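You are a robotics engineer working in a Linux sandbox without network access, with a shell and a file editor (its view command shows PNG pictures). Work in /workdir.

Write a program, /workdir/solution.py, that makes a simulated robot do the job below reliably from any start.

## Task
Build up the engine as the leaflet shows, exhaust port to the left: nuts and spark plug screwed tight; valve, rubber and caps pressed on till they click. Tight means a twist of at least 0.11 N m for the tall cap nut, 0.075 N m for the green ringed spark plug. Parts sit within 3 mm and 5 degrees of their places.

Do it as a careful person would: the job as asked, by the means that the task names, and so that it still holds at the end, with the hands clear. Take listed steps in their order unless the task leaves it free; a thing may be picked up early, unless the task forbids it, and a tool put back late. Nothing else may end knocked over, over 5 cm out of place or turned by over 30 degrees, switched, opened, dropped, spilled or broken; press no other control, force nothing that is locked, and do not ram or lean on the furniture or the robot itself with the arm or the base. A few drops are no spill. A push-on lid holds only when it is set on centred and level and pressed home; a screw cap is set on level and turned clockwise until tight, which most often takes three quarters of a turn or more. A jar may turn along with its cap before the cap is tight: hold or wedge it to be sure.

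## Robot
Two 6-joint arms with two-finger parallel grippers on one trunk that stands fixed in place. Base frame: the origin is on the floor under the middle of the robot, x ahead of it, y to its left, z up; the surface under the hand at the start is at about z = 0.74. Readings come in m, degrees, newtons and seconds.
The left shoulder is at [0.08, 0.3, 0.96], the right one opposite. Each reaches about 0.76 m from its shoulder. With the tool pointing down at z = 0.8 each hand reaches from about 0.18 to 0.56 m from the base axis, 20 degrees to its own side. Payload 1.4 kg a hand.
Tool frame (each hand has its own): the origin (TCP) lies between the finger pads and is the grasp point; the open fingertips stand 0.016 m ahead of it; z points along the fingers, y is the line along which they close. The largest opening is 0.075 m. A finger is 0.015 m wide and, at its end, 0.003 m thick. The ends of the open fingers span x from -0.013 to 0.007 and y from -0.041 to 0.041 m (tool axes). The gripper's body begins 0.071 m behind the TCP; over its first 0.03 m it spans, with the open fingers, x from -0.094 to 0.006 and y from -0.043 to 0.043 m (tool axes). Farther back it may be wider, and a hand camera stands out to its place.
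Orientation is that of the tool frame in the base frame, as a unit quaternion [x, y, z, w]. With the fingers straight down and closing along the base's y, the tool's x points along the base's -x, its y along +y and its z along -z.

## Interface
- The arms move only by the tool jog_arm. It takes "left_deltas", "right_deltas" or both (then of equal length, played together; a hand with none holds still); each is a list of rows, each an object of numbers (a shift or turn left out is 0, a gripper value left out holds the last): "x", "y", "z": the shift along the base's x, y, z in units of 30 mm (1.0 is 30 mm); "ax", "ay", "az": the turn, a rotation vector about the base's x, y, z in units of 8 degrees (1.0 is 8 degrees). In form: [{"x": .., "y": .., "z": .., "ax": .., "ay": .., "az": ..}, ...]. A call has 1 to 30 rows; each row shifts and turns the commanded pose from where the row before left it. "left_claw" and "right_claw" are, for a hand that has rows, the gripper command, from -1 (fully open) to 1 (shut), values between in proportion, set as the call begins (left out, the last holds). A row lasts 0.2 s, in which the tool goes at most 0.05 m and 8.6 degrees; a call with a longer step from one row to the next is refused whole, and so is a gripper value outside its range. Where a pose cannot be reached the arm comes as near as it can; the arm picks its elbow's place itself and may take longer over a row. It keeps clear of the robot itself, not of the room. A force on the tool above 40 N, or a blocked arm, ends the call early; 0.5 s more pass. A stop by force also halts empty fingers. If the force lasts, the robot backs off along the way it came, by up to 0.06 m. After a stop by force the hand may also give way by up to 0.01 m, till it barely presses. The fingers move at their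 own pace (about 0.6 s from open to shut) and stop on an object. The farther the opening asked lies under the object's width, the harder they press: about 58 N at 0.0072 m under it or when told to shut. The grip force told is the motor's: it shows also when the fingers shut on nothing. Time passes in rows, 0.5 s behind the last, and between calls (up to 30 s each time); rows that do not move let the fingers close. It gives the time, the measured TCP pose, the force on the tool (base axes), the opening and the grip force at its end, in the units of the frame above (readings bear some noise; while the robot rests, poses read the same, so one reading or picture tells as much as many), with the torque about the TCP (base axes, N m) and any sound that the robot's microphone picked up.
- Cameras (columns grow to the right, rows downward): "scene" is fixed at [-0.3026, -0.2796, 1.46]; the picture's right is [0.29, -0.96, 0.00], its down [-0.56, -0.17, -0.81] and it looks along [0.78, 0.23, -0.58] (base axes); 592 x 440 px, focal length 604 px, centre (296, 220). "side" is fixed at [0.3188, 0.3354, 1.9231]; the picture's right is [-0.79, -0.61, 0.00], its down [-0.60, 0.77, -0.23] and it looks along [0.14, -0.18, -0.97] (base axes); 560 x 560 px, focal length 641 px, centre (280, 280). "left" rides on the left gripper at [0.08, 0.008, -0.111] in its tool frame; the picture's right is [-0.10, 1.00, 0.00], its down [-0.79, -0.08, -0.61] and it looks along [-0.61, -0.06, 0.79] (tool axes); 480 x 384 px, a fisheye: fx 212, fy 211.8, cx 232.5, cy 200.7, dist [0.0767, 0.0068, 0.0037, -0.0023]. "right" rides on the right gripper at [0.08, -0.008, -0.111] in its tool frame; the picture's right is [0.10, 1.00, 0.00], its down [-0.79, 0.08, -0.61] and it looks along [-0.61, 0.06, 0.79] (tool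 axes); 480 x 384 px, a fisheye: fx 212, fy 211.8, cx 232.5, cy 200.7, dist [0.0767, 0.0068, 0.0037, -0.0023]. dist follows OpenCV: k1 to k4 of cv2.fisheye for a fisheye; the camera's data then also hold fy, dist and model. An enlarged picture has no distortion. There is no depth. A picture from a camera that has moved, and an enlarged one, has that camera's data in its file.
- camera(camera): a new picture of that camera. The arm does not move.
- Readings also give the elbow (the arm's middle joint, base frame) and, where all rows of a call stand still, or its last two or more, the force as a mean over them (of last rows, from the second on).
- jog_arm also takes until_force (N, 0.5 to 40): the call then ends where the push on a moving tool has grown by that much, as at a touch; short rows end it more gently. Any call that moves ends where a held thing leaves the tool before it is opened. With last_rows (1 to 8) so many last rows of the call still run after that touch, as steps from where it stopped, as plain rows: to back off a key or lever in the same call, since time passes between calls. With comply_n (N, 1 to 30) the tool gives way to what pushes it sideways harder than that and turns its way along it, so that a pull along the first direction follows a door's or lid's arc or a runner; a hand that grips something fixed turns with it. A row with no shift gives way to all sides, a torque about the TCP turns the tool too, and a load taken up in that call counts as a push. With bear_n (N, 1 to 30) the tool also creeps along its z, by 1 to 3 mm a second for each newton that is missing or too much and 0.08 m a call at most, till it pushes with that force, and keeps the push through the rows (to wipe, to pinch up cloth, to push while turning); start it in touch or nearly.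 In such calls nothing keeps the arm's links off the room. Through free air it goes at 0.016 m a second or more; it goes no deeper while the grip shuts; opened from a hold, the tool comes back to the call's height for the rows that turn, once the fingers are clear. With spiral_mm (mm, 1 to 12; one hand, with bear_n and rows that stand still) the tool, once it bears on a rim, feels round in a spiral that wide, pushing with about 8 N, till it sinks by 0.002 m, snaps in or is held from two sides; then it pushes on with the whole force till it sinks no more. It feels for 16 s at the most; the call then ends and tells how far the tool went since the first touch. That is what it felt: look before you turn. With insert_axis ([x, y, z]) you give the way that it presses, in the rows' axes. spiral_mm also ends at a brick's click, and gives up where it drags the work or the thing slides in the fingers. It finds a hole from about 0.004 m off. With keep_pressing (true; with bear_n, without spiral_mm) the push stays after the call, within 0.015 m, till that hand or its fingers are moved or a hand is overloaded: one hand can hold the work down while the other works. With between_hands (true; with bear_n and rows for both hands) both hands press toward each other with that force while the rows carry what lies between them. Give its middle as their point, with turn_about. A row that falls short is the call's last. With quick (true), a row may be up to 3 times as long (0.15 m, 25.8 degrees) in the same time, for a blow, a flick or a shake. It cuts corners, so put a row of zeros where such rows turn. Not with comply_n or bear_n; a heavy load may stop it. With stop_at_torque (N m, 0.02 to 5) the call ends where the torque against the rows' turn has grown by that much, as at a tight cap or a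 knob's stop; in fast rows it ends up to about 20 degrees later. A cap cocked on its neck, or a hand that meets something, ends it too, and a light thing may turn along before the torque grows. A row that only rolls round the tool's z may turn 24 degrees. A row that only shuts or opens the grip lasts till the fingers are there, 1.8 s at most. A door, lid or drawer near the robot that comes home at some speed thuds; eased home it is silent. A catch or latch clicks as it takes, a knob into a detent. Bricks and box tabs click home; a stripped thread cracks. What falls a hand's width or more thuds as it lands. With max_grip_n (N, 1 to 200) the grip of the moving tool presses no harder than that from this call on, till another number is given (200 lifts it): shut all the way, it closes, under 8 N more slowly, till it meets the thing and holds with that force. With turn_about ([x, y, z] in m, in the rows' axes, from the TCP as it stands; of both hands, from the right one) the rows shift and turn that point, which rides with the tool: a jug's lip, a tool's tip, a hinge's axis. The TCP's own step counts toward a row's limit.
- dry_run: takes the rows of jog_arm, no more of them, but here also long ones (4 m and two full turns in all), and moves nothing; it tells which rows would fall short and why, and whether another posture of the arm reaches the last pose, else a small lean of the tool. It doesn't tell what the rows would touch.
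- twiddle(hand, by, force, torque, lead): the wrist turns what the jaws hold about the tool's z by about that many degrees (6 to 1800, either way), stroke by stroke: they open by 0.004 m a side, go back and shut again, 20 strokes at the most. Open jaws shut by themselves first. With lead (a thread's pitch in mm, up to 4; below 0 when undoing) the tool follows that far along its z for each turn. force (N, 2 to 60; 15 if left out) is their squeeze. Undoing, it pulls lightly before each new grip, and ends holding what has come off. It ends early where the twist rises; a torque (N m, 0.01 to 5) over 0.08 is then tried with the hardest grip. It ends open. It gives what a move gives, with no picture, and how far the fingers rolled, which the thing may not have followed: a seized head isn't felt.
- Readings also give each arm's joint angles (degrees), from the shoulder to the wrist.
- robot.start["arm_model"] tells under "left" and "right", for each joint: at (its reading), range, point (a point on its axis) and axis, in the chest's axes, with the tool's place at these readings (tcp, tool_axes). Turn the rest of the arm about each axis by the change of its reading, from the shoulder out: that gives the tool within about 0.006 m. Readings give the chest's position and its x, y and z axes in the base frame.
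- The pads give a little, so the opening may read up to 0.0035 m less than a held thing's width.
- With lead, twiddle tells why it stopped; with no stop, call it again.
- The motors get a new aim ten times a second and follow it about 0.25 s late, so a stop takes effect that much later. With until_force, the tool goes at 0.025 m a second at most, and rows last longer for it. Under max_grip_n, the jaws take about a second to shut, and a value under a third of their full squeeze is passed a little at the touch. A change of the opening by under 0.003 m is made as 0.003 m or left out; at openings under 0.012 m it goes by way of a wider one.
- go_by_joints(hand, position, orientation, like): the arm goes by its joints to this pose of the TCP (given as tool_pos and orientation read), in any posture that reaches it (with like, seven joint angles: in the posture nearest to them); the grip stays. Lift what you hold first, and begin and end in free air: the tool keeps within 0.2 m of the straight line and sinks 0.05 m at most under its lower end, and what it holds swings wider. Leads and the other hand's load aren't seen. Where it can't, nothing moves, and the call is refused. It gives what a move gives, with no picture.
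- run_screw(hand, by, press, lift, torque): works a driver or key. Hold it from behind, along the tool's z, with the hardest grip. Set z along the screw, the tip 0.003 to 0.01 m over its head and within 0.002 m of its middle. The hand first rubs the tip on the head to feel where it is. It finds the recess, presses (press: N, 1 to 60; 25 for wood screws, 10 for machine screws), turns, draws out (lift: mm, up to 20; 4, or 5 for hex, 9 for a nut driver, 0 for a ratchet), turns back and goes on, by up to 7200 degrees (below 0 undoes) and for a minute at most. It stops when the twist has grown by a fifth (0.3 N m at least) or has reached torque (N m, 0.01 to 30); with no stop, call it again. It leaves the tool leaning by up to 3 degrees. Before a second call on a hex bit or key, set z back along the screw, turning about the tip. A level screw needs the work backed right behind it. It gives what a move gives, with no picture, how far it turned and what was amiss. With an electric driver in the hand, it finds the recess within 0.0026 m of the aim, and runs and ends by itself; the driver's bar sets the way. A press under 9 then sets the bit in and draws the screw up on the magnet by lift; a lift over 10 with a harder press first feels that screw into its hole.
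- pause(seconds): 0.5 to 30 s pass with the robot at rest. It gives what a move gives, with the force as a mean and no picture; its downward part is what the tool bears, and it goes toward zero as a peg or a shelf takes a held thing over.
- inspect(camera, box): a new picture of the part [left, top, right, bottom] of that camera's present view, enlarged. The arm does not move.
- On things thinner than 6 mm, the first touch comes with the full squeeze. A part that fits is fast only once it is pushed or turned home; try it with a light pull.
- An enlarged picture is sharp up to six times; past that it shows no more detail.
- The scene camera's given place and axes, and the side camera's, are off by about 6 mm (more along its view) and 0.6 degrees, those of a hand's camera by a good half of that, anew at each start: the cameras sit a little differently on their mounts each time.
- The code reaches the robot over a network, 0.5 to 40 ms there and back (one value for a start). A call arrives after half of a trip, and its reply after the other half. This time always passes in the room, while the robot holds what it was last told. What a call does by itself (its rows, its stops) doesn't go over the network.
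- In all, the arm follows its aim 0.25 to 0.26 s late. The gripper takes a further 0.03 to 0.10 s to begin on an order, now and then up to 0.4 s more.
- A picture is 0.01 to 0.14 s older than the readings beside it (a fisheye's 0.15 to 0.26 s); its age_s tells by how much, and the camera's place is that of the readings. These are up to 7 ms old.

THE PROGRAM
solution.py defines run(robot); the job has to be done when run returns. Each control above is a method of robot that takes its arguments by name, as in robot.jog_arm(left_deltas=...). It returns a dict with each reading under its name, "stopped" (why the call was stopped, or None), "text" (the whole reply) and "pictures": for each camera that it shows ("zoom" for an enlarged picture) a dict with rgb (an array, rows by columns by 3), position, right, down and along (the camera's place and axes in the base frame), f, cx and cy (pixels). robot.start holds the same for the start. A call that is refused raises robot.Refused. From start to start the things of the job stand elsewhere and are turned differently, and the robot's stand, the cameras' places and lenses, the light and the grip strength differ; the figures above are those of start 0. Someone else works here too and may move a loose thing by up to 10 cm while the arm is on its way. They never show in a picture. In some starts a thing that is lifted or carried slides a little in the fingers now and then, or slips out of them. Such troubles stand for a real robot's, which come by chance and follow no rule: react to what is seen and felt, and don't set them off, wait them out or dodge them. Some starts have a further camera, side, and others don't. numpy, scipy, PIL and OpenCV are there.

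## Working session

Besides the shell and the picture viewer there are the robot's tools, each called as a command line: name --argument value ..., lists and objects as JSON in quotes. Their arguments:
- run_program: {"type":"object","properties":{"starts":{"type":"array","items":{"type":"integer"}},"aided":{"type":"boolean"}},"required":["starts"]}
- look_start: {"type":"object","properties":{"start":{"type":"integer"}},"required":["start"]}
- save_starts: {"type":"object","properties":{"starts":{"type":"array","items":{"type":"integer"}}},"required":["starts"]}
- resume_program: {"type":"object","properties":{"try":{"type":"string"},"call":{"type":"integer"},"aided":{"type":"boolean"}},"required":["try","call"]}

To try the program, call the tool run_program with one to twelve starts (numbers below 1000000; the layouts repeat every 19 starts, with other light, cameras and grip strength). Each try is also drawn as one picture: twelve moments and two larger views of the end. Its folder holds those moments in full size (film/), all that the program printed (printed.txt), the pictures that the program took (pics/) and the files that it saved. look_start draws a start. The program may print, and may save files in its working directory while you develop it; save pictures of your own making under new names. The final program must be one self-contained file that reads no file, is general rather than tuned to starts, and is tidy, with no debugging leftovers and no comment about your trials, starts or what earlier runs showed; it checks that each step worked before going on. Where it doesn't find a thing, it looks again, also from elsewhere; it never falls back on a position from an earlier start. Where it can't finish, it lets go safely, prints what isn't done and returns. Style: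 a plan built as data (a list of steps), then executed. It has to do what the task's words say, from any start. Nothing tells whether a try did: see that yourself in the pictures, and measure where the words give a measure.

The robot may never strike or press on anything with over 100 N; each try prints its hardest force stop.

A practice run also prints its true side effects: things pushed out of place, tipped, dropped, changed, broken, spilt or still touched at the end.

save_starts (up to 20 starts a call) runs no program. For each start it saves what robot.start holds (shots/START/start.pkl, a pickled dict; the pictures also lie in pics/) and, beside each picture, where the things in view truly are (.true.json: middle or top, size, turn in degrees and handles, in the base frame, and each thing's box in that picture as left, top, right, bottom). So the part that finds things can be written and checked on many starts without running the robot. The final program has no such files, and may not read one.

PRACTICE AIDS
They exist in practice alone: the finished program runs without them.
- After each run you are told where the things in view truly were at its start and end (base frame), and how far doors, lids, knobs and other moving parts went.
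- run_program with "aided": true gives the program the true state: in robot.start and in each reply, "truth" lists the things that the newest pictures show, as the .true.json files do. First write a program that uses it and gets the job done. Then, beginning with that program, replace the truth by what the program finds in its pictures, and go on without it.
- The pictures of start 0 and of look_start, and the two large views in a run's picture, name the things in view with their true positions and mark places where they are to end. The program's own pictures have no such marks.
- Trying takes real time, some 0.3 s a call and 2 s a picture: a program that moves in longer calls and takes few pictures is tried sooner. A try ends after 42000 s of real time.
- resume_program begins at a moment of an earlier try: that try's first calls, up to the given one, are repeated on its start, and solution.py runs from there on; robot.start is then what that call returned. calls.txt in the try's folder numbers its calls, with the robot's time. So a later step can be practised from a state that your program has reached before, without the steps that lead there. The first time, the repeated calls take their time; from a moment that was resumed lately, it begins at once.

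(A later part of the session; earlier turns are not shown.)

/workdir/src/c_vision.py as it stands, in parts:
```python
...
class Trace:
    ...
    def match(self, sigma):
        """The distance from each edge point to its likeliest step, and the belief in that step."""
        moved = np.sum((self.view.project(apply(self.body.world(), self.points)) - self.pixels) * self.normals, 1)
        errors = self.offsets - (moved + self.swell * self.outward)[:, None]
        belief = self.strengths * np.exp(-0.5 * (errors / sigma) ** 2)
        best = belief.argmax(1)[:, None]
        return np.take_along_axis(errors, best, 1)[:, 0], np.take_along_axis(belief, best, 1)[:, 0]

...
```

```bash
cd /workdir; cat src/gr_finder.py src/gs_survey.py
```

```text
# ---------------------------------------------------------------- telling things by their colour and outline

# Redness, yellowness and brightness, each less that of the bench.
HUES = [("bench", 0, 0, -0.15), ("grey", -0.2, -0.15, 0), ("grey", -0.05, 0, -1.5), ("wood", 0.03, 0.21, 0.1),
        ("wood", -0.02, 0.09, 0.65), ("yellow", 0.03, 0.5, 0), ("copper", 0.29, 0.33, 0), ("copper", 0.15, 0.15, 0.7),
        ("green", -0.6, 0.1, 0), ("red", 0.35, -0.08, -0.1), ("scarlet", 0.85, 0.1, -0.1)]
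HUE_SCALE = np.array([9, 9, 1.3], np.float32)


def fill(canvas, pixels):
    outline = cv2.convexHull(np.round(np.clip(pixels, -2e4, 2e4) * 8).astype(np.int32))
    cv2.fillConvexPoly(canvas, outline, 1, shift=3)


def bench_tint(views, cells):
    """The commonest colour that these views show at points of the bench."""
    samples = np.vstack([view.tints(cells, view.covers) for view in views])
    samples = samples[thinned(len(samples), 1500)]
    alike = np.linalg.norm(samples[:, None, :2] - samples[:, :2], axis=2) < 0.06
    warm = samples[:, :2].sum(1) > np.quantile(samples[:, :2].sum(1), 0.1) + 0.15
    return np.median(samples[alike[np.argmax(alike.sum(1) * (0.3 + warm))]], axis=0)


def hue_shares(rgb, bench):
    """For each named colour: how surely, out of 255, each pixel has it."""
    colour, named = tint(rgb) - np.float32(bench), collections.defaultdict(float)
    apart = np.array([np.sum(((colour - np.float32(hue[1:])) * HUE_SCALE) ** 2, -1) for hue in HUES])
    shares = np.exp(apart.min(0) - apart)
    for hue, share in zip(HUES, shares / shares.sum(0)):
        named[hue[0]] += share
    return {name: np.uint8(255 * share + 0.5) for name, share in named.items()}


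class Chart:
    """A view at half size, sorted by colour, with masks for what is accounted for."""

    def __init__(self, view, room):
        self.view = view
        small = cv2.resize(view.soft, None, fx=0.5, fy=0.5, interpolation=cv2.INTER_AREA)
        self.shares = hue_shares(small, view.arm.bench)
        self.masks = collections.defaultdict(self.blank)
        self.paint(self.masks["bench"], apply(room.engine.T, level(list(itertools.product(*zip(*BENCH))), 0)))
        for *centre, radius in view.limbs:
            self.paint(self.masks["blind"], centre + radius * 1.3 * np.vstack([np.eye(3), -np.eye(3)]))
        for body in view.covers + [room.trunk] + room.bodies:
            self.add(body)

    def blank(self):
        return np.zeros(self.shares["bench"].shape, np.uint8)

    def pixels(self, points):
        return (self.view.project(points) - 0.5) / 2

    def paint(self, canvas, points):
        """Fill the outline of the convex solid with these corners, as far as it is ahead of the camera."""
        camera = self.view.frame.world()
        depth = (points - camera[:3, 3]) @ camera[:3, 2] - 0.01
        near, far = points[depth <= 0], points[depth > 0]
        share = depth[depth > 0, None] / (depth[depth > 0, None] - depth[depth <= 0])
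        if len(far):
            cuts = far[:, None] + share[..., None] * (near - far[:, None])
            fill(canvas, self.pixels(np.vstack([far, cuts.reshape(-1, 3)])))

    def add(self, body):
        T = body.world()
        for corners, colour in zip(body.shape.hulls, body.shape.colours):
            self.paint(self.masks[colour if colour in ("wood", "red") else "blind"], apply(T, corners))

    def evidence(self, hues):
        """Up to 0.5 where a thing of these colours shows, down to -0.5 where it does not."""
        wide, narrow = ({name: change(self.masks[name], np.ones((5, 5), np.uint8)) for name in ("wood", "red", "blind")}
                        for change in (cv2.dilate, cv2.erode))
        share = sum(self.shares[hue] / 255 * (1 - wide.get(hue, 0)) for hue in hues)
        if hues is GREY:
            share = share + self.shares["bench"] / 510 * (narrow["wood"] | narrow["red"])
        return np.where(wide["blind"] | (1 - self.masks["bench"]), -0.04, share - 0.5).astype(np.float32)

    def shows(self, points):
        """The share of the points that are in plain sight."""
        inside = self.view.inside(self.view.project(points))
        columns, rows = np.round(self.pixels(points[inside])).astype(int).T
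        return np.sum(self.masks["blind"][rows, columns] == 0) / len(points)


class Finder:
    """Finds things in a set of views, and adds them to the room. The sought sort is also tried in odd poses."""

    def __init__(self, room, views, sought=None):
        self.room, self.sought, self.charts = room, sought, [Chart(view, room) for view in views]
        self.hands = list(dict.fromkeys(view.frame.parent for view in views))

    def add(self, body):
        self.room.bodies.append(body)
        for chart in self.charts:
            chart.add(body)

    def best_charts(self, point, radius, most=3):
        """The charts, one for each place of the camera, that show a ball best."""
        ring, worths = point + level(np.vstack([polygon(0.75 * radius, 8), [0, 0]]), 0), {}
        for chart in self.charts:
            share, view = chart.shows(ring), chart.view
            worth = share ** 3 / max(view.pixel_size(point), radius / 100) * unit(view.eye() - point)[2]
            if share > 0.3 and worth > worths.get(view.frame.parent, (0,))[0]:
                worths[view.frame.parent] = worth, chart
        ranked = sorted(worths.values(), key=lambda item: -item[0])
        return [chart for worth, chart in ranked[:most] if worth > 0.2 * ranked[0][0]]

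    def spots(self, sort, most):
        """Where there are patches of a sort's colour that could be a thing of that sort."""
        size, found = np.sort(sort.shape.high - sort.shape.low), []
        for chart in self.charts:
            patches = cv2.morphologyEx((chart.found > 0.1).astype(np.uint8), cv2.MORPH_OPEN, np.ones((2, 2), np.uint8))
            _, _, stats, middles = cv2.connectedComponentsWithStats(patches)
            for area, pixel in zip(stats[1:, 4], middles[1:] * 2 + 0.5):
                point = chart.view.on_level(pixel, TABLE + size[0] / 2)
                point = chart.view.on_level(pixel, self.room.floor(point[None])[0] + size[0] * 0.7)
                share = area * (2 * chart.view.pixel_size(point)) ** 2 / (size[1] * size[2])
                if 0.08 < share < 4 and area > 8:
                    found.append((min(share, 0.5, 1 / share) / chart.view.pixel_size(point) ** 0.3, point))
        spots, points, worth = [], np.array([point for _, point in found]), np.array([worth for worth, _ in found])
        while len(spots) < most and worth.any():
            near = np.linalg.norm(points[:, None] - points, axis=2) < 0.004 + 0.4 * sort.shape.radius
            group = near[np.argmax(near @ worth * (worth > 0))] * worth
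            spots.append(group @ points / group.sum())
            worth[group > 0] = 0
        return spots

    def weigh(self, charts, shape, poses, slack):
        """Shift each pose to where the shape's upper faces best cover its colour. Gives the areas and poses."""
        centre = np.mean([apply(T, shape.middle) for T in poses], 0)
        centre[2] = min(centre[2], TABLE + 0.045)
        cell = max(shape.radius / 16, 0.7 * MM)
        half, reach, patches, results = 26, math.ceil(slack / cell), [], []
        steps = np.arange(-half - reach, half + reach + 1) * cell
        grid = centre + np.stack(np.broadcast_arrays(steps, steps[:, None], 0.0), -1)
        for chart in charts:
            patch = cv2.remap(chart.found, np.float32(chart.pixels(grid)), None, cv2.INTER_LINEAR, borderValue=-0.04)
            patches.append(patch * np.float32(unit(chart.view.eye() - centre)[2] * cell ** 2 / len(charts)))
        ends = np.cumsum([len(hull) for hull in shape.hulls])[:-1]
        for T in poses:
            corners, total = apply(T, shape.corners), 0
            upper = np.split(shape.distance(shape.corners + T[2, :3] * MM) > 0.3 * MM, ends)
            for chart, patch in zip(charts, patches):
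                eye = chart.view.eye()
                flat = eye + (corners - eye) * (centre[2] - eye[2]) / np.minimum(corners[:, 2:] - eye[2], -0.02)
                whole, tops = np.zeros((2, 2 * half + 1, 2 * half + 1), np.uint8)
                for pixels, top in zip(np.split((flat - centre)[:, :2] / cell + half, ends), upper):
                    fill(whole, pixels)
                    if top.any():
                        fill(tops, pixels[top])
                total = total + cv2.matchTemplate(patch, np.float32(0.25 * whole + 0.75 * tops), cv2.TM_CCORR)
            area, shift = best_shift(total, cell)
            results.append((area, shifted(T, [*shift, 0])))
        return sorted(results, key=lambda result: -result[0])

    def candidates(self, charts, sort, spot):
        """The likeliest poses near a spot, each with the area that it accounts for and whether it lies flat."""
        shape, step = sort.shape, (5 if sort.shape.radius > 0.05 else 10) * DEG

        def placed(rests, point, sink=0.0):
            poses = [shifted(T, point * [1, 1, 0]) for rest in rests for T in sort.turned(rest, step)]
            return [shifted(self.room.dropped(shape, T), (sort.lift - sink) * Z) for T in poses]

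        def best(poses, slack):
            first = self.weigh(charts, shape, poses, slack)
            other = [item for item in first if angle(first[0][1][:3, 0] + 2 * first[0][1][:3, 2],
                                                     item[1][:3, 0] + 2 * item[1][:3, 2]) > 50 * DEG]
            return first[:1] + other[:1]

        found = []
        for rest in sort.rests:
            middle = spot
            for slack in (0.008 + 0.6 * shape.radius, 0.3 * shape.radius)[:1 + (shape.radius > 0.1)]:
                middle = apply(best(placed([rest], middle), slack)[0][1], shape.middle)
            for sink in {0.0, sort.lift}:
                found += [(area, T, True) for area, T in best(placed([rest], middle, sink), 0.2 * shape.radius)]
        middle = apply(max(found, key=lambda item: item[0])[1], shape.middle)
        floors = self.room.floor(middle + level(polygon(shape.radius, 12), 0))
        if sort.slants and floors.max() > TABLE:
            found += [(area, T, False) for area, T in best(placed(sort.slants, middle), 0.3 * shape.radius)]
        if floors.max() > TABLE + 0.02:
            steep = [T for T in sort.rests + sort.slants if T[2, 2] > 0.7]
            for sink in (0.012, 0.027):
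                found += [(area, T, False) for area, T in best(placed(steep, spot, sink), 0.6 * shape.radius)]
        return found

    def tumbled(self, charts, sort, spot):
        """The likeliest poses near a spot of a part that may lie at any angle."""
        shape, big = sort.shape, sort.shape.radius > 0.04
        spins = range(0, 360 // sort.order, 15) if sort.order else [0]
        rests = [tipped(shape, tilt, spin) for tilt in sort.tilts for spin in spins]
        poses = [shifted(turn(Z, yaw * DEG) @ rest, spot * [1, 1, 0]) for rest in rests for yaw in range(0, 360, 15)]
        rises = (0, 0.007) if big else (0,)
        poses = [shifted(self.room.dropped(shape, T), rise * Z) for T in poses for rise in rises]
        kept = []
        for _, T in self.weigh(charts, shape, poses, 0.6 * shape.radius):
            if len(kept) < 24 and (big or all(norm(T[:3, 2] - other[:3, 2]) > 0.25 for other in kept)):
                kept.append(T)
        return kept

    def refine(self, charts, body, flat, sway):
        """Fit a body's edges, with the cameras' places in doubt by a sway. Gives their match and their number."""
        views = [chart.view for chart in charts]
        hands, pairs = [view.frame.parent for view in views], [(view, body) for view in views]
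        before, covers = [hand.T for hand in hands], self.room.bodies + [self.room.trunk]
        slack, tilt = 0.003 + 0.04 * body.shape.radius, (0.7 if flat else 8) * DEG
        body.doubt((slack, slack, 0.0003 if flat else 0.004), (tilt, tilt, 6 * DEG), np.eye(3))
        free = [body] + [hand.doubt(sway, 1e-4) for hand in hands]
        fit(pairs, free, covers, max(slack, 3 * sway), 200)
        results = np.array(fit(pairs, free, covers, MM, 200))
        for hand, T in zip(hands, before):
            hand.T = T
        return results[:, 0] @ results[:, 1] / max(results[:, 1].sum(), 1), results[:, 1].mean()

    def clashes(self, body, others):
        inside = apply(body.T, (body.shape.skin[:, :3] + body.shape.middle) / 2)
        return any(np.mean(other.shape.distance(apply(inv(other.world()), inside)) < 0) > 0.05 for other in others)

    def judge(self, sort, least, spot, hint=None):
        """The best thing of a sort near a spot or at a hinted pose; None if its merit is under the least."""
        charts, shape = self.best_charts(spot, sort.shape.radius), sort.shape
        if not charts:
            return None
        full = 0.35 * np.prod(np.sort(shape.high - shape.low)[1:])

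        def tried(T, flat, sway=0.6 * MM):
            body = Part(sort, T)
            match, count = self.refine(charts, body, flat, sway)
            area = self.weigh(charts, shape, [body.T], 1e-6)[0][0] / full
            body.flat, body.sway = flat, sway
            body.merit = 0.5 + (match - 0.5) * min(count / 50, 1) + 0.2 * np.clip(area, 0, 1.5)
            body.merit += 0.03 * flat - 0.04 * (sway > MM)
            body.support = (match - 0.4) * count ** 0.5 + 3 * area + 0.3 * flat
            trace('  cand', sort.name, apply(inv(self.room.engine.T), body.centre()) * 1000, angle(body.T[:3, 2], Z) / DEG, flat, area, match, count, body.merit, body.support)
            return body

        found = self.candidates(charts, sort, spot) if hint is None else [(1.0, hint, True)]
        most = max(area for area, _, _ in found)
        bodies = [tried(T, flat) for area, T, flat in found if area > 0.25 * most > 0]
        if sort is self.sought and max((body.merit for body in bodies), default=1) < 0.95:
            bodies += [tried(T, flat, 2 * MM) for area, T, flat in found if area > 0.25 * most]
            if hint is None and most > 0.15 * full and max(body.merit for body in bodies) < 0.95:
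                middle = apply(max(found, key=lambda item: item[0])[1], shape.middle)
                bodies += [tried(T, False, 2 * MM) for T in self.tumbled(charts, sort, middle)]
        solid = [body for body in self.room.bodies if body.name != "block"]
        bodies = [body for body in bodies if body.merit > least and not self.clashes(body, solid)]
        if bodies:
            best = max(bodies, key=lambda body: body.merit)
            twins = [best.T @ twin for twin in sort.twins]
            twins = [T for T in twins if not best.flat or any(abs(T[2, 2] - rest[2, 2]) < 0.1 for rest in sort.rests)]
            return max([best] + [tried(T, best.flat, best.sway) for T in twins], key=lambda body: body.support)
        return None

    def find(self, wanted, hints=(), spots=None, least=0.74):
        """Look for things of sorts that share their colours; the list names a sort once for each thing.

        Hints are pairs of a sort and a pose at which it is likely to be. With spots, it looks only there."""
        wanted, found = list(wanted), []
        for chart in self.charts:
            chart.found = chart.evidence(wanted[0].hues)
        results = [self.judge(sort, least, apply(T, sort.shape.middle), T) for sort, T in hints if sort in wanted]
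        results += [self.judge(sort, least, spot) for sort in dict.fromkeys(wanted)
                    for spot in spots or self.spots(sort, 2 + 2 * len(wanted))]
        for body in sorted(filter(None, results), key=lambda body: -body.merit):
            if body.kind in wanted and not self.clashes(body, found):
                wanted.remove(body.kind)
                found.append(body)
                self.add(body)
        return found

    def align(self, bodies):
        """Make the places of the camera agree with each other on the big things."""
        engine = self.room.engine
        pairs = [(chart.view, body) for body in [engine] + bodies
                 for chart in self.best_charts(body.centre(), 0.7 * body.shape.radius, len(self.hands))]
        free = [hand.doubt(1.5 * MM, 0.25 * DEG) for hand in self.hands]
        for body in bodies:
            body.T = pose((*body.T[:2, 3], TABLE), rot(Z * heading(body.T[:3, 0])))
            free.append(body.doubt((0.003, 0.003, 1e-5), (1e-5, 1e-5, 0.02)))
        fit(pairs, free, self.room.bodies, 4 * MM, 250)


# ---------------------------------------------------------------- finding the things on the bench

FIXTURES = [BLOCK, BOARD, RACK, LEAFLET]
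BIG_THINGS = [[BLOCK, BOARD], [BASE_GASKET], [HEAD_GASKET], [RACK], [BARREL, HEAD], [LEAFLET]]
SMALL_THINGS = [[OIL_CAP, WASHER], [PLUG_CAP], [VALVE, RUBBER, PLUG], [NUT, DOWEL]]


class Survey(Eyes):
    """Looking over the bench."""

    def __init__(self, robot):
        super().__init__(robot)
        self.eyes = []

    def things(self, *sorts):
        return [body for body in self.room.bodies if getattr(body, "kind", None) in sorts]

    def loose(self, kind):
        return [part for part in self.things(kind) if not part.fitted]

    def nearest_arm(self, point):
        return min(self.arms, key=lambda arm: norm(arm.linkage.foot - point))

    def bench_cells(self):
        grid = np.array(list(itertools.product(np.arange(-0.54, 0.53, 0.025), np.arange(-0.25, 0.33, 0.025))))
        cells = apply(self.engine.T, level(grid, 0.01))
        return cells[(cells[:, 0] > 0.18) & (self.engine.shape.distance(level(grid, 0.014)) > 0.003)]

    def scan(self, cells, times, far=(0.33, 0.45)):
        """Pictures that show each of these points from so many sides. The camera shuns the places of earlier scans."""
        wanted, tries, sides, earlier = np.full(len(cells), times), np.zeros(len(cells)), [], self.eyes
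        apart = np.linalg.norm(cells[:, None] - cells, axis=2)

        def want(eyes):
            return sum(6 * np.exp(-np.sum((eyes - eye) ** 2, 1) / 0.12 ** 2) for eye in earlier)

        for _ in range(6 * times):
            worth = wanted * (tries < times)
            if worth.sum() < max(len(cells) / 30, 1):
                return
            chosen = np.argmax((apart < 0.2) @ worth * (worth > 0))
            target = cells[chosen]
            tries[apart[chosen] < 0.09] += 1
            arm = self.nearest_arm(target)
            arm.other.park()
            covers = self.covers(arm) + [self.room.trunk]
            if not arm.face(target, far, (45, 90), want, lambda eye: unhidden(eye, target[None], covers)[0]):
                continue
            views = [arm.picture(target, 0.3)]
            earlier.append(views[0].eye())
            way = earlier[-1] - cells
            local = apply(inv(views[0].frame.world()), cells)
            todo = (wanted > 0) & (np.linalg.norm(way, axis=1) < 0.55) & (unit(way)[:, 2] > 0.6)
            todo &= np.all(np.abs(local[:, :2]) < local[:, 2:] * [1.3, 1.0], axis=1)
            for side in sides:
                todo &= np.sum(side * unit(way), 1) < math.cos(15 * DEG)
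            todo[todo] = unhidden(earlier[-1], cells[todo], covers + views[0].covers)
            todo &= past_balls(earlier[-1], cells, views[0].limbs)
            sides.append(np.zeros_like(cells))
            while todo.any() and len(views) < 9:
                gain = (apart < 0.1) @ (todo * 1.0) * todo
                if gain.max() < 6 and len(views) > 1:
                    break
                views.append(arm.picture(cells[todo & (apart[gain.argmax()] < 0.1)].mean(0), 0.11))
                shown = todo & views[-1].inside(views[-1].project(cells), 25)
                wanted[shown] -= 1
                sides[-1][shown] = unit(way[shown])
                todo[shown], todo[gain.argmax()] = False, False
            yield from views

    def close_views(self, part, count):
        """A wide and a close picture of a part from each of so many sides; one of them shows an end of it."""
        point, radius, axis, ways = part.centre(), part.shape.radius, part.world()[:3, 2], []
        ring = point + level(np.vstack([polygon(0.7 * radius, 6), [0, 0]]), 0)

        def want(eyes):
            way = unit(eyes - point)
            side_on = 3 * np.maximum(0.6 - abs(way @ axis), 0)
            return sum((5 * np.exp(-np.sum((way - old) ** 2, 1) / 0.35 ** 2) for old in ways), side_on)

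        def sees(share, eye):
            covers = [body for body in self.room.bodies + [self.room.trunk]
                      if body is not part and body.shape.distance(apply(inv(body.world()), point[None]))[0] > 0]
            return unhidden(eye, ring, covers).mean() > share

        nearest = self.nearest_arm(point)
        for _ in range(count):
            for share, arm in itertools.product((0.8, 0.4), (nearest, nearest.other)):
                arm.other.park()
                if arm.face(point, (0.17 + radius, 0.3 + radius), (40, 90), want, functools.partial(sees, share)):
                    yield from (arm.picture(point, 0.2), arm.picture(point, radius + 0.025))
                    ways.append(unit(apply(arm.hand.T, arm.mount[:3, 3]) - point))
                    break

    def hints(self):
        """Where things are likely to be, going by those that have been found."""
        hints = []
        for board in self.things(BOARD):
            hints += [(WASHER, board.T @ pose((x * MM, y * MM, 0.015))) for x, y in WASHER_RIBS]
            hints += [(NUT, board.T @ pose((x * MM, y * MM, 0.008))) for x, y in PEGS[:4]]
        for gasket in self.loose(BASE_GASKET) + self.loose(HEAD_GASKET):
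            under = pose((*gasket.T[:2, 3], TABLE), rot(Z * heading(gasket.T[:3, 0])))
            hints += [(RACK, T @ pose(0.06 * X)) for T in under @ QUARTER_TURNS]
        return hints

    def finder(self, views, sought):
        for arm in self.arms:
            if arm.bench is None and any(view.arm is arm for view in views):
                arm.bench = bench_tint([view for view in views if view.arm is arm], self.bench_cells())
        return Finder(self.room, views, sought)

    def survey(self, cells, far=(0.33, 0.45), sought=None):
        """Look over these points of the bench for all the things that are not yet known."""
        views = list(self.scan(cells, 2, far))
        self.room.bodies = [body for body in self.room.bodies if body.name != "unknown"]
        finder = self.finder(views, sought)
        for groups in (BIG_THINGS, SMALL_THINGS):
            for group in groups:
                wanted = [sort for sort in group for _ in range(sort.count - len(self.things(sort)))]
                if wanted:
                    finder.find(wanted, self.hints())
            if groups is BIG_THINGS:
                finder.align(self.things(*FIXTURES))

    def port_votes(self, view, barrel):
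        """How strongly a picture speaks for or against the exhaust port's being on each side of the barrel.

        Grey speaks for it only where that cannot be the colour of something behind."""
        bare, others = Body("barrel", BARE_BARREL, barrel.T), [body for body in self.room.bodies if body is not barrel]
        covers, votes = view.covers + others + [bare], []
        fit([(view, bare)], [bare.doubt(2 * MM, 0.5 * DEG)], covers, reach=4 * MM)
        for T in bare.T @ QUARTER_TURNS:
            points, normals = apply(T, PORT_WALL), unit((PORT_WALL - PORT_HEIGHT * Z) * [0, 1, 1]) @ T[:3, :3].T
            points = points[(np.sum(normals * unit(view.eye() - points), 1) > 0.5) & view.inside(view.project(points))]
            points = points[unhidden(view.eye(), points, covers)]
            colour = view.tints(points, []) - view.arm.bench
            ground = view.on_level(view.project(points), TABLE + 2 * MM)
            grey, bright = np.clip([-2 - 10 * colour[:, :2].sum(1), (colour[:, 2] + 0.4) / 0.3], -1, 1)
            plain = unhidden(view.eye(), ground, others) & on_bench(self.room, ground)
            votes.append(np.minimum(grey, np.where(unhidden(view.eye(), ground, [bare]), plain, bright)).sum() / 40)
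        return np.array(votes)

    def find_port(self, barrel, views):
        """Turn the barrel by quarters till its exhaust port is where pictures show it, and note if that is sure."""
        votes = np.zeros(4)
        for view in itertools.islice(itertools.chain(views, self.close_views(barrel, 6)), 1, None, 2):
            votes += self.port_votes(view, barrel)
            barrel.sure = np.diff(np.sort(votes))[-1] > 1
            trace('port', votes)
            if barrel.sure:
                break
        barrel.T = barrel.T @ QUARTER_TURNS[votes.argmax()]

    def look_at(self, part):
        """Find a loose part anew from close by, however it lies. Gives None if it is not there.

        A faint find holds only if pictures from further sides bear it out."""
        further, last = self.close_views(part, 7), None
        views = list(itertools.islice(further, 4))
        if not views:
            return part
        self.room.bodies.remove(part)
        while views:
            finder, hint = self.finder(views, part.kind), (last or part).rested(self.room)
            finder.align([body for body in self.things(*FIXTURES) if norm(body.centre() - part.centre()) < 0.25])
            found = next(iter(finder.find([part.kind], [(part.kind, hint)], [part.centre()], 0.52)), None)
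            for view in views[1::2]: show(view, [found] if found else [], 'look at')
            trace('look at', part.name, found and (gap(part.T, found.T) * np.repeat([1000, 1 / DEG], 3), round(float(found.merit), 2)))
            if found is None:
                break
            again = (last and norm(found.centre() - last.centre()) < 4 * MM
                     and angle(found.T[:3, 2], last.T[:3, 2]) < 10 * DEG)
            if found.merit > (0.64 if again else 0.8):
                found.T = found.rested(self.room, 4 * DEG)
                if part.kind is BARREL:
                    self.find_port(found, views)
                return found
            views, last = list(itertools.islice(further, 4)), found
            self.room.bodies.remove(found)
        return None

    def search(self, kind, last):
        """Look for a part round the place where it was last known to be, and then all over the bench."""
        cells = self.bench_cells()
        nearby = [] if last is None else [(cells[np.linalg.norm((cells - last)[:, :2], axis=1) < 0.15], (0.26, 0.38))]
        for area, far in nearby + [(cells, (0.33, 0.45)), (cells, (0.26, 0.36))]:
            self.survey(area, far, kind)
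            for part in self.loose(kind):
                part = self.look_at(part)
                if part is not None:
                    return part
        raise Trouble(f"no {kind.name} is to be found")
```

```bash
cd /workdir; grep -n "^def guesses" -A75 src/c_vision.py; grep -n "FINGER\b.*=\|FINGER_EDGE.*=" -A3 src/*.py | head -20; grep -n "def hand_balls" -A22 src/*.py | cut -d- -f3-; sed -n 280,322p src/g_parts.py
```

```text
256:def guesses(view, body, covers, motions, reach, shrink, keep=1, most=160):
257-    """Try world motions of a body, each with every small shift in the picture.
258-
259-    Gives the best ones: the score, the motion, and the turn about the eye that makes the shift."""
260-    found, T = [], body.world()
261-    _, points, along = visible(view, body, covers, most, border=-reach * shrink // 2)
262-    if len(points) < 8:
263-        return [(0.0, np.eye(4), np.eye(4))]
264-    for motion in motions:
265-        world = apply(motion @ T, points)
266-        pixels, normals, _ = view.normals(world, along @ (motion @ T)[:3, :3].T)
267-        score, shift = best_shift(edge_scores(view, pixels, normals, shrink, reach), shrink)
268-        middle = pixels.mean(0)
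269-        found.append((score, motion, about(view.eye(), swing(view.ray(middle), view.ray(middle + shift)))))
270-    return sorted(found, key=lambda item: -item[0])[:keep]
271-
272-
273-def breadth(view, body):
274-    """The area that a body shows, by the square of its radius. A flat thing seen edge on would match any line."""
275-    outline = cv2.convexHull(view.project(apply(body.world(), body.shape.corners)).astype(np.float32))
276-    return cv2.contourArea(outline) * (view.pixel_size(body.centre()) / body.shape.radius) ** 2
277-
278-
279-def refind(view, body, covers, motions, slack, shift, turn_by, axes):
280-    """Fit a body that may be off by some slack, or by one of the motions. Gives its match and its edge count.
281-
282-    Shift and turn_by are the doubts along the axes."""
283-    start, centre, results = body.T.copy(), body.centre(), []
284-    pixels = slack / view.pixel_size(centre)
285-    shrink = max(2, round(pixels / 20))
286-    for _, motion, glance in guesses(view, body, covers, motions, max(round(pixels / shrink), 2), shrink, keep=2):
287-        ray, way = unit(apply(glance @ motion, centre) - view.eye()), centre - view.eye()
288-        far = np.sum((way @ axes) * (ray @ axes) / np.square(shift)) / np.sum(np.square(ray @ axes / shift))
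289-        body.T = start
290-        move_frame(body, shifted(motion, view.eye() + far * ray - apply(motion, centre)))
291-        fit([(view, body)], [body.doubt(shift, turn_by, axes)], covers, reach=2 * MM + body.shape.radius / 20)
292-        match, edges = fit([(view, body)], [body], covers, MM)[0]
293-        results.append((match * min(breadth(view, body) / 0.3, 1), edges, body.T.copy()))
294-    match, edges, body.T = max(results, key=lambda result: result[0])
295-    return match, edges
296-
297-
298-def hunt(view, body, covers, pivot, axes, known, enough):
299-    """Fit a body that has slipped about a pivot from many first guesses, the later ones drawn round the best so far.
300-
301-    Gives its match; that of its present pose is known."""
302-    chance, start, best = np.random.default_rng(0), body.T.copy(), (known, body.T.copy())
303-    for count in range(240):
304-        body.T = (start if count < 100 or count % 3 == 0 else best[1]).copy()
305-        shift, turn_by = chance.normal(0, [[5 * MM, 1.5 * MM, 5 * MM], [5 * DEG, 10 * DEG, 4 * DEG]]) @ axes.T
306-        move_frame(body, shifted(about(pivot, rot(turn_by)), shift))
307-        match = refind(view, body, covers, [np.eye(4)], 0.008, np.array([4, 2, 4]) * MM, 4 * DEG, axes)[0]
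308-        best = max(best, (match - 0.5 * norm(gap(start, body.T)[3:]) ** 2, body.T), key=lambda result: result[0])
309-        if best[0] > enough:
310-            break
311-    body.T = best[1]
312-    trace('hunt', count, best[0], G6(start, body.T))
313-    return best[0]
314-
315-
316-def move_frame(frame, motion):
317-    """Move a frame by a motion given in base axes."""
318-    frame.T = frame.T @ inv(frame.world()) @ motion @ frame.world()
319-
320-
src/b_shapes.py:212:FINGER = np.array([(16, -5.5, -0.1, 2.8), (-10.8, -29.7, 0.7, 7.5), (-28, -45.5, 1.8, 14.7), (-40, -62, 2.6, 19.7),
src/b_shapes.py-213-                   (-46, -77, 3.0, 22.2), (-50, -96, 3.0, 24), (-59, -96, 3.0, 25)])
src/b_shapes.py:214:FINGER_EDGE = 5.5
src/b_shapes.py-215-
src/b_shapes.py-216-
src/b_shapes.py-217-def finger_shape(side):
src/e_arm.py:85:def hand_balls(opening):
    """Balls that cover the hand; those far from the fingertips are padded, since their place is less sure."""
    finger = FINGER_BALLS + [0, opening / 2, 0, 0]
    balls = np.vstack([finger, finger * [1, -1, 1, 1], PALM_BALLS])
    balls[:, 3] += 0.03 * np.maximum(np.linalg.norm(balls[:, :3] * [1, 0, 1], axis=1) - 0.02, 0)
    return balls


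def stance(yaw, pitch, roll=0.0):
    """Tool orientations that lean from straight down towards a heading, then roll about the fingers."""
    return turns(2, yaw) @ turns(1, -pitch) @ DOWN @ turns(2, roll)


def poses_of(positions, matrices):
    T = np.zeros(np.broadcast_shapes(np.shape(positions)[:-1], np.shape(matrices)[:-2]) + (4, 4))
    T[..., :3, :3], T[..., :3, 3], T[..., 3, 3] = matrices, positions, 1
    return T


FOLDED = np.radians([0, -55, 126, 56, 90, 0])
ROOM_TO_LIMITS = 4 * DEG
MOST_OPEN = 0.075
JOINT_COST = np.array([1.5, 1.0, 1.0, 0.6, 0.6, 0.4])

    def screen(self):
        """Rule out at once the holds in which the hand is plainly inside something."""
        for hold, width in enumerate(self.widths):
            able = np.flatnonzero(np.isfinite(self.costs[hold]))
            balls = hand_balls(width + 2 * MARGINS[-1])
            balls = carried(self.tool(hold, able), np.vstack([balls[:-len(PALM_BALLS):5], balls[-len(PALM_BALLS):]]))
            self.costs[hold, able[self.arm.room.touching(balls, [self.part])]] = np.inf
        return self

    def check(self, hold, spin):
        """Add what the things round about cost."""
        T, best, askew = self.tool(hold, spin), np.inf, self.askew[spin] > 0
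        rise = self.rise * exit_way(T)
        path = self.arm.linkage.readings(np.array([shifted(T, k * rise) for k in (0, 0.3, 1)]))[0]
        shut = min(self.arm.room.clearance(carried(T, hand_balls(self.widths[hold])), [self.part], table=False),
                   self.arm.apart(path, self.arm.other.home) - 0.005)
        for margin in (11 * MM,) * int(askew) + MARGINS if self.taking else MARGINS[-1:]:
            opening = min(self.widths[hold] + 2 * margin, MOST_OPEN)
            balls, skip = carried(T, hand_balls(opening)), [] if askew else [self.part]
            least = min(shut, self.arm.clearance(path, opening, skip, table=False)) + self.leeway
            if least > 0 and (balls[:, 2] - balls[:, 3]).min() + self.leeway > TABLE:
                cost = 2 * math.exp(-least / (2.5 * MM)) + self.taking * max(MARGINS[0] - margin, 0) * 120
                if cost < best:
                    best, self.openings[hold, spin] = cost, opening
            if least > 6 * MM or least < -9 * MM:
                break
        if best < np.inf:
            arrival = self.arm.clearance(path[-1:], self.openings[hold, spin], [self.part], table=False)
            best += (1.5 if self.taking else 3) * self.hidden(T, rise) + 3 * math.exp(-arrival / (6 * MM))
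            best += 6 * math.exp(-self.arm.off_trunk(path, self.openings[hold, spin]) / (8 * MM))
        self.costs[hold, spin] += best
        self.openings[hold, spin] = max(self.openings[hold, spin], MM)

    def hidden(self, T, rise):
        """The share of the part that other things hide from the hand's camera, shortly before the hand is at a pose."""
        room, eye = self.arm.room, apply(T, self.arm.mount[:3, 3])
        ring = apply(self.T, self.kind.shape.middle) + level(polygon(0.5 * self.kind.shape.radius, 5), 0)
        covers = [body for body in room.bodies if body is not self.part] + [room.trunk]
        gate = max(norm(rise) - 0.022, 0) * unit(rise)
        sights = [(eye + rise, ring), (eye + 0.4 * rise, ring)] if self.taking else [(eye + gate, ring + gate)]
        return np.mean([~unhidden(*sight, covers) for sight in sights])
```

```bash
cd /workdir; cat src/e_arm.py | sed -n 1,175p
```

```text
# ---------------------------------------------------------------- the room and the arms

class Body(Frame):
    """A thing with a shape and a pose."""

    def __init__(self, name, shape, T, parent=None, halo=-0.25 * MM):
        super().__init__(T, parent, shape)
        self.name, self.halo = name, halo

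    def centre(self):
        return apply(self.world(), self.shape.middle)


def trunk_shape():
    s = Shape(10)
    s.box((-250, -431, 785), (160, 431, 865), "black")
    for side in (1, -1):
        s.lathe([(54, 850), (54, 1015)], "black", at(60, side * 300))
    s.box((-160, -50, 895), (-30, 50, 1500), "black")
    return s.finish()


class Room:
    """Everything that stands on or by the bench."""

    def __init__(self):
        self.trunk = Body("trunk", trunk_shape(), np.eye(4), halo=4 * MM)
        self.bodies = []
        self.engine = None
        self.walls = np.zeros((0, 4))
        self.clicks = 0

    def listen(self, reply):
        """Keep count of the parts that have clicked home, less those that have popped out again."""
        sounds = reply["text"].partition("heard")[2].partition("\n")[0]
        self.clicks += sounds.count("snap") + sounds.count("click") - sounds.count("pop")

    def clearance(self, balls, skip=(), table=True):
        """The least gap between the balls (rows of x, y, z and radius) and the things."""
        balls = balls.reshape(-1, 4)
        least = (balls[:, 2] - balls[:, 3]).min() - TABLE if table else 1.0
        for wall in self.walls:
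            least = min(least, (balls[:, :3] @ wall[:3] + wall[3] - balls[:, 3]).min())
        low, high = (balls[:, :3] - balls[:, 3:]).min(0), (balls[:, :3] + balls[:, 3:]).max(0)
        for body in self.bodies:
            centre = body.centre()
            if body not in skip and norm(centre - np.clip(centre, low, high)) < body.shape.radius + 0.04:
                least = min(least, body.shape.gap(apply(inv(body.world()), balls[:, :3]), balls[:, 3]))
        return least

    def touching(self, balls, skip):
        """For each set of balls: whether any of them is inside a thing."""
        hit = np.zeros(len(balls), bool)
        for body in self.bodies + [self.trunk]:
            near = np.linalg.norm(balls[:, 0, :3] - body.centre(), axis=1) < body.shape.radius + 0.22
            for chunk in np.array_split(np.flatnonzero(near & ~hit & (body not in skip)), len(balls) // 300 + 1):
                points, radii = apply(inv(body.world()), balls[chunk, :, :3]), balls[chunk, :, 3]
                inside = np.linalg.norm(points - np.clip(points, body.shape.low, body.shape.high), axis=2) <= radii
                inside[inside] = body.shape.distance(points[inside]) < radii[inside]
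                hit[chunk] = inside.any(1)
        return hit

    def floor(self, points):
        """The height of what there is to rest on under each point."""
        heights = np.full(points.shape[:-1], TABLE)
        for body in self.bodies:
            if body.shape.floors:
                local = apply(inv(body.world()), points)
                for x, y, wide, deep, top in body.shape.floors:
                    heights[(np.abs(local[..., 0] - x) < wide) & (np.abs(local[..., 1] - y) < deep)] = TABLE + top
        return heights

    def dropped(self, shape, T):
        """A pose, lowered or raised till the shape rests on something."""
        points = apply(T, shape.skin[:, :3])
        return shifted(T, Z * (self.floor(points) - points[:, 2]).max())


def carried(poses, balls):
    """Balls given in a frame, at each of its poses."""
    points = balls[:, :3] @ np.swapaxes(poses[..., :3, :3], -1, -2) + poses[..., None, :3, 3]
    return np.concatenate([points, np.broadcast_to(balls[:, 3:], points.shape[:-1] + (1,))], -1)


def hand_balls(opening):
    """Balls that cover the hand; those far from the fingertips are padded, since their place is less sure."""
    finger = FINGER_BALLS + [0, opening / 2, 0, 0]
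    balls = np.vstack([finger, finger * [1, -1, 1, 1], PALM_BALLS])
    balls[:, 3] += 0.03 * np.maximum(np.linalg.norm(balls[:, :3] * [1, 0, 1], axis=1) - 0.02, 0)
    return balls


def stance(yaw, pitch, roll=0.0):
    """Tool orientations that lean from straight down towards a heading, then roll about the fingers."""
    return turns(2, yaw) @ turns(1, -pitch) @ DOWN @ turns(2, roll)


def poses_of(positions, matrices):
    T = np.zeros(np.broadcast_shapes(np.shape(positions)[:-1], np.shape(matrices)[:-2]) + (4, 4))
    T[..., :3, :3], T[..., :3, 3], T[..., 3, 3] = matrices, positions, 1
    return T


FOLDED = np.radians([0, -55, 126, 56, 90, 0])
ROOM_TO_LIMITS = 4 * DEG
MOST_OPEN = 0.075
JOINT_COST = np.array([1.5, 1.0, 1.0, 0.6, 0.6, 0.4])
UNLOADED = np.array([True, False, False, False, True, True])
JITTER = np.array([0.08, 0.13, 0.17, 0.2, 0.2, 0.3]) * DEG
TUG = np.array([1.7, 1.15, 1.15, 1.15, 1.15, 1.15])
STIFFNESS = np.array([80.0, 80.0, 80.0, 10.0, 10.0, 10.0])


class Arm:
    """One arm with its hand and camera. Poses are the true ones, as far as they are known."""

    def __init__(self, robot, side, room):
        self.robot, self.side, self.room = robot, side, room
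        self.linkage = Linkage(robot.start, side)
        self.lens = robot.start["pictures"][side]
        self.other = self.load = self.command = None
        self.gripped = 0.0
        self.home = FOLDED
        self.fix, self.fixed_at = np.eye(4), FOLDED
        self.q, self.slack = FOLDED, np.zeros(6)
        self.adrift, self.bench = True, None
        self.boost, self.tugged = TUG, np.zeros(6)
        self.droop, self.drag, self.lessons = np.radians([0, -0.3, 0, 0, 0, 0]), np.zeros(6), np.zeros(6)
        self.read(robot.start)
        axes = rot(rotvec(np.c_[self.lens["right"], self.lens["down"], self.lens["along"]]))
        self.mount = inv(self.told) @ pose(self.lens["position"], axes)

    # ---- readings

    def read(self, reply):
        self.reply = reply
        axes = Rotation.from_quat(reply[self.side + "_orientation"]).as_matrix()
        self.told = pose(reply[self.side + "_tool_pos"], axes)
        before, self.q = self.q, self.linkage.angles(reply[self.side + "_joint angles"], self.told[:3, 3])
        self.opening = float(reply[self.side + "_opening"])
        if self.command is None:
            self.command = self.q
        self.aim = self.command - self.burden(self.q)
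        lead = self.aim - self.q
        loose = np.where(np.abs(lead) > 0.15 * DEG, np.sign(lead), self.slack + (self.q - before) / (0.16 * DEG))
        self.slack = np.clip(np.where(UNLOADED, loose, lead / self.friction(self.q)), -1, 1)
        self.hand = Frame(self.correction(self.q) @ self.modelled())
        self.fingers = [Body("finger", shape, pose((0, side * self.opening / 2, 0)), self.hand, 0.6 * MM)
                        for side, shape in FINGERS.items()]
        self.palm = Body("palm", PALM, np.eye(4), self.hand, 3 * MM)
        if self.load is not None:
            self.load.parent = self.hand

    def modelled(self):
        return self.linkage.true(self.q, self.slack)[2]

    def correction(self, q):
        """What the last sighting of the engine added to the model; it fades away from that posture."""
        share = math.exp(-(norm(q - self.fixed_at) / 0.6) ** 2)
        anchor = self.linkage.links(self.fixed_at)[2]
        return blend(anchor, self.fix @ anchor, share) @ inv(anchor)

    def learn(self):
        """Keep what a fit has found of the hand's pose."""
        self.fix, self.fixed_at = self.hand.T @ inv(self.modelled()), self.q

    def forget(self):
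        """Go by the model alone again."""
        self.fix = np.eye(4)
        self.read(self.reply)

    def postures(self, T):
        """The readings that give these poses of the hand, and the room left to the joints' limits."""
        middle = self.linkage.readings(T.reshape(-1, 4, 4)[-1])[0]
        return self.linkage.readings(inv(self.correction(middle)) @ T)
```

```bash
cd /workdir/runs; for k in washer dowel "base gasket" "head gasket"; do echo "$k:"; cat 08[14]_start*/log.txt 07[56]_start*/log.txt | grep "locate $k \[" | sed 's/.*locate [a-z ]*\[\([^]]*\)\].*/\1/' | awk '{m=0;for(i=1;i<=NF;i++)if($i>m)m=$i; b=int(m*20)/20; h[b]++}END{for(k in h)print k":"h[k]}' | sort -n | tr '\n' ' '; echo; done; grep -h "not at its seat" 08[14]_start*/printed.txt 07[56]_start*/printed.txt | sort | uniq -c; cat ../dev/main.py; cat ../dev/x3.py; cat ../dev/final.py
```

```text
washer:
0.3:4 0.35:6 0.4:10 0.45:10 0.5:4 0.55:2 0.6:3 0.65:2 0.7:7 0.75:16 0.8:36 0.85:43 0.9:53 0.95:21 
dowel:
0.7:3 0.75:5 0.8:13 0.85:54 0.9:25 
base gasket:
0:1 0.65:2 0.75:1 0.8:1 0.85:1 0.9:11 0.95:47 
head gasket:
0.5:1 0.75:1 0.95:43 1:3 
def upgrade(e):
    pass
def script(robot,e):
    global STATE
    QUIET.update(['cand','found','mount'])
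    if e is None:
        e=STATE=Job(robot);assert e.prepare()
        print('found',[(b.name,(apply(inv(e.engine.T),b.centre())*1000).round().tolist(),round(angle(b.T[:3,2],Z)/DEG),round(float(b.merit),2)) for b in e.room.bodies[1:]])
    failed=[];crashes=0;e.done=max(e.done,FIRST)
    while e.done<min(len(PLAN),LAST):
        try: e.work(PLAN[:LAST])
        except Exception:
            traceback.print_exc(file=sys.stdout);crashes+=1;checkpoint(e,'crash')
            if crashes<3: continue
        if e.done<min(len(PLAN),LAST):
            kind=PLAN[e.done].kind;failed.append((e.done,kind.name));print('FAILED',failed)
            if kind in (BARREL,HEAD,PLUG) or len(failed)>2: break
            e.done+=1+(kind is VALVE)
    e.persist('standing clear',e.stand_clear,4)
    print('END',e.done,failed)
FIRST=0;LAST=99
ATTEMPTS=6
def upgrade(e):
    e.engine.shape=engine_shape()
    e.attempts=0
    print('RESULT',e.persist('resumed', functools.partial(e.attempt, PLAN[7]), 3))
LAST=0
"""Build the final solution: src without the development calls."""
import ast,glob,re,sys,subprocess
DEV={'trace','show','record','checkpoint','troubled'}
s='\n\n\n'.join(open(f).read().strip('\n') for f in sorted(glob.glob('/workdir/src/[a-z]*_*.py')))+'\n'
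def dev(n):
    if isinstance(n,ast.For): return all(dev(b) for b in n.body)
    return isinstance(n,ast.Expr) and isinstance(n.value,ast.Call) and getattr(n.value.func,'id',None) in DEV
drop=set()
for n in ast.walk(ast.parse(s)):
    if isinstance(n,ast.stmt) and dev(n): drop|=set(range(n.lineno,n.end_lineno+1))
s='\n'.join(l for k,l in enumerate(s.split('\n'),1) if k not in drop)
tree=ast.parse(s)
assert not [n for n in ast.walk(tree) if isinstance(n,ast.Call) and getattr(n.func,'id',None) in DEV|{'G6','said','describe','open'}]
for f in ast.walk(tree):
    if isinstance(f,ast.FunctionDef):
        st={n.id for n in ast.walk(f) if isinstance(n,ast.Name) and isinstance(n.ctx,ast.Store)}|{a.arg for a in f.args.args}
        ld={n.id for n in ast.walk(f) if isinstance(n,ast.Name) and isinstance(n.ctx,ast.Load)}
        if st-ld-{'_','self'}: print('unused in',f.name,st-ld-{'_','self'})
out=sys.argv[1] if len(sys.argv)>1 else '/workdir/solution.py'
open(out,'w').write(s)
L=s.split('\n');print(len(L),'lines; over 120:',sum(len(l)>120 for l in L),'over 130:',sum(len(l)>130 for l in L),'max',max(map(len,L)))
```

```bash
cd /workdir/runs; python3 - <<'E'
import glob,re,collections
h=collections.Counter()
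for f in sorted(glob.glob('08[14]_start*/log.txt')+glob.glob('07[56]_start*/log.txt')):
    run=[]
    for l in open(f):
        m=re.match(r'(\d+) locate washer \[([^\]]*)\]',l)
        if m:
            v=max(map(float,m[2].split()));run.append(v)
            if v>0.62:
                h[len(run)]+=1
                if len(run)>2 or v<0.7: print(f,m[1],run)
                run=[]
print(h)
E
```

```text
076_start81/log.txt 1042 [0.66]
081_start106/log.txt 1086 [0.68]
081_start110/log.txt 1138 [0.63]
081_start117/log.txt 1202 [0.63]
081_start121/log.txt 1098 [0.64]
Counter({1: 145, 2: 36})
```

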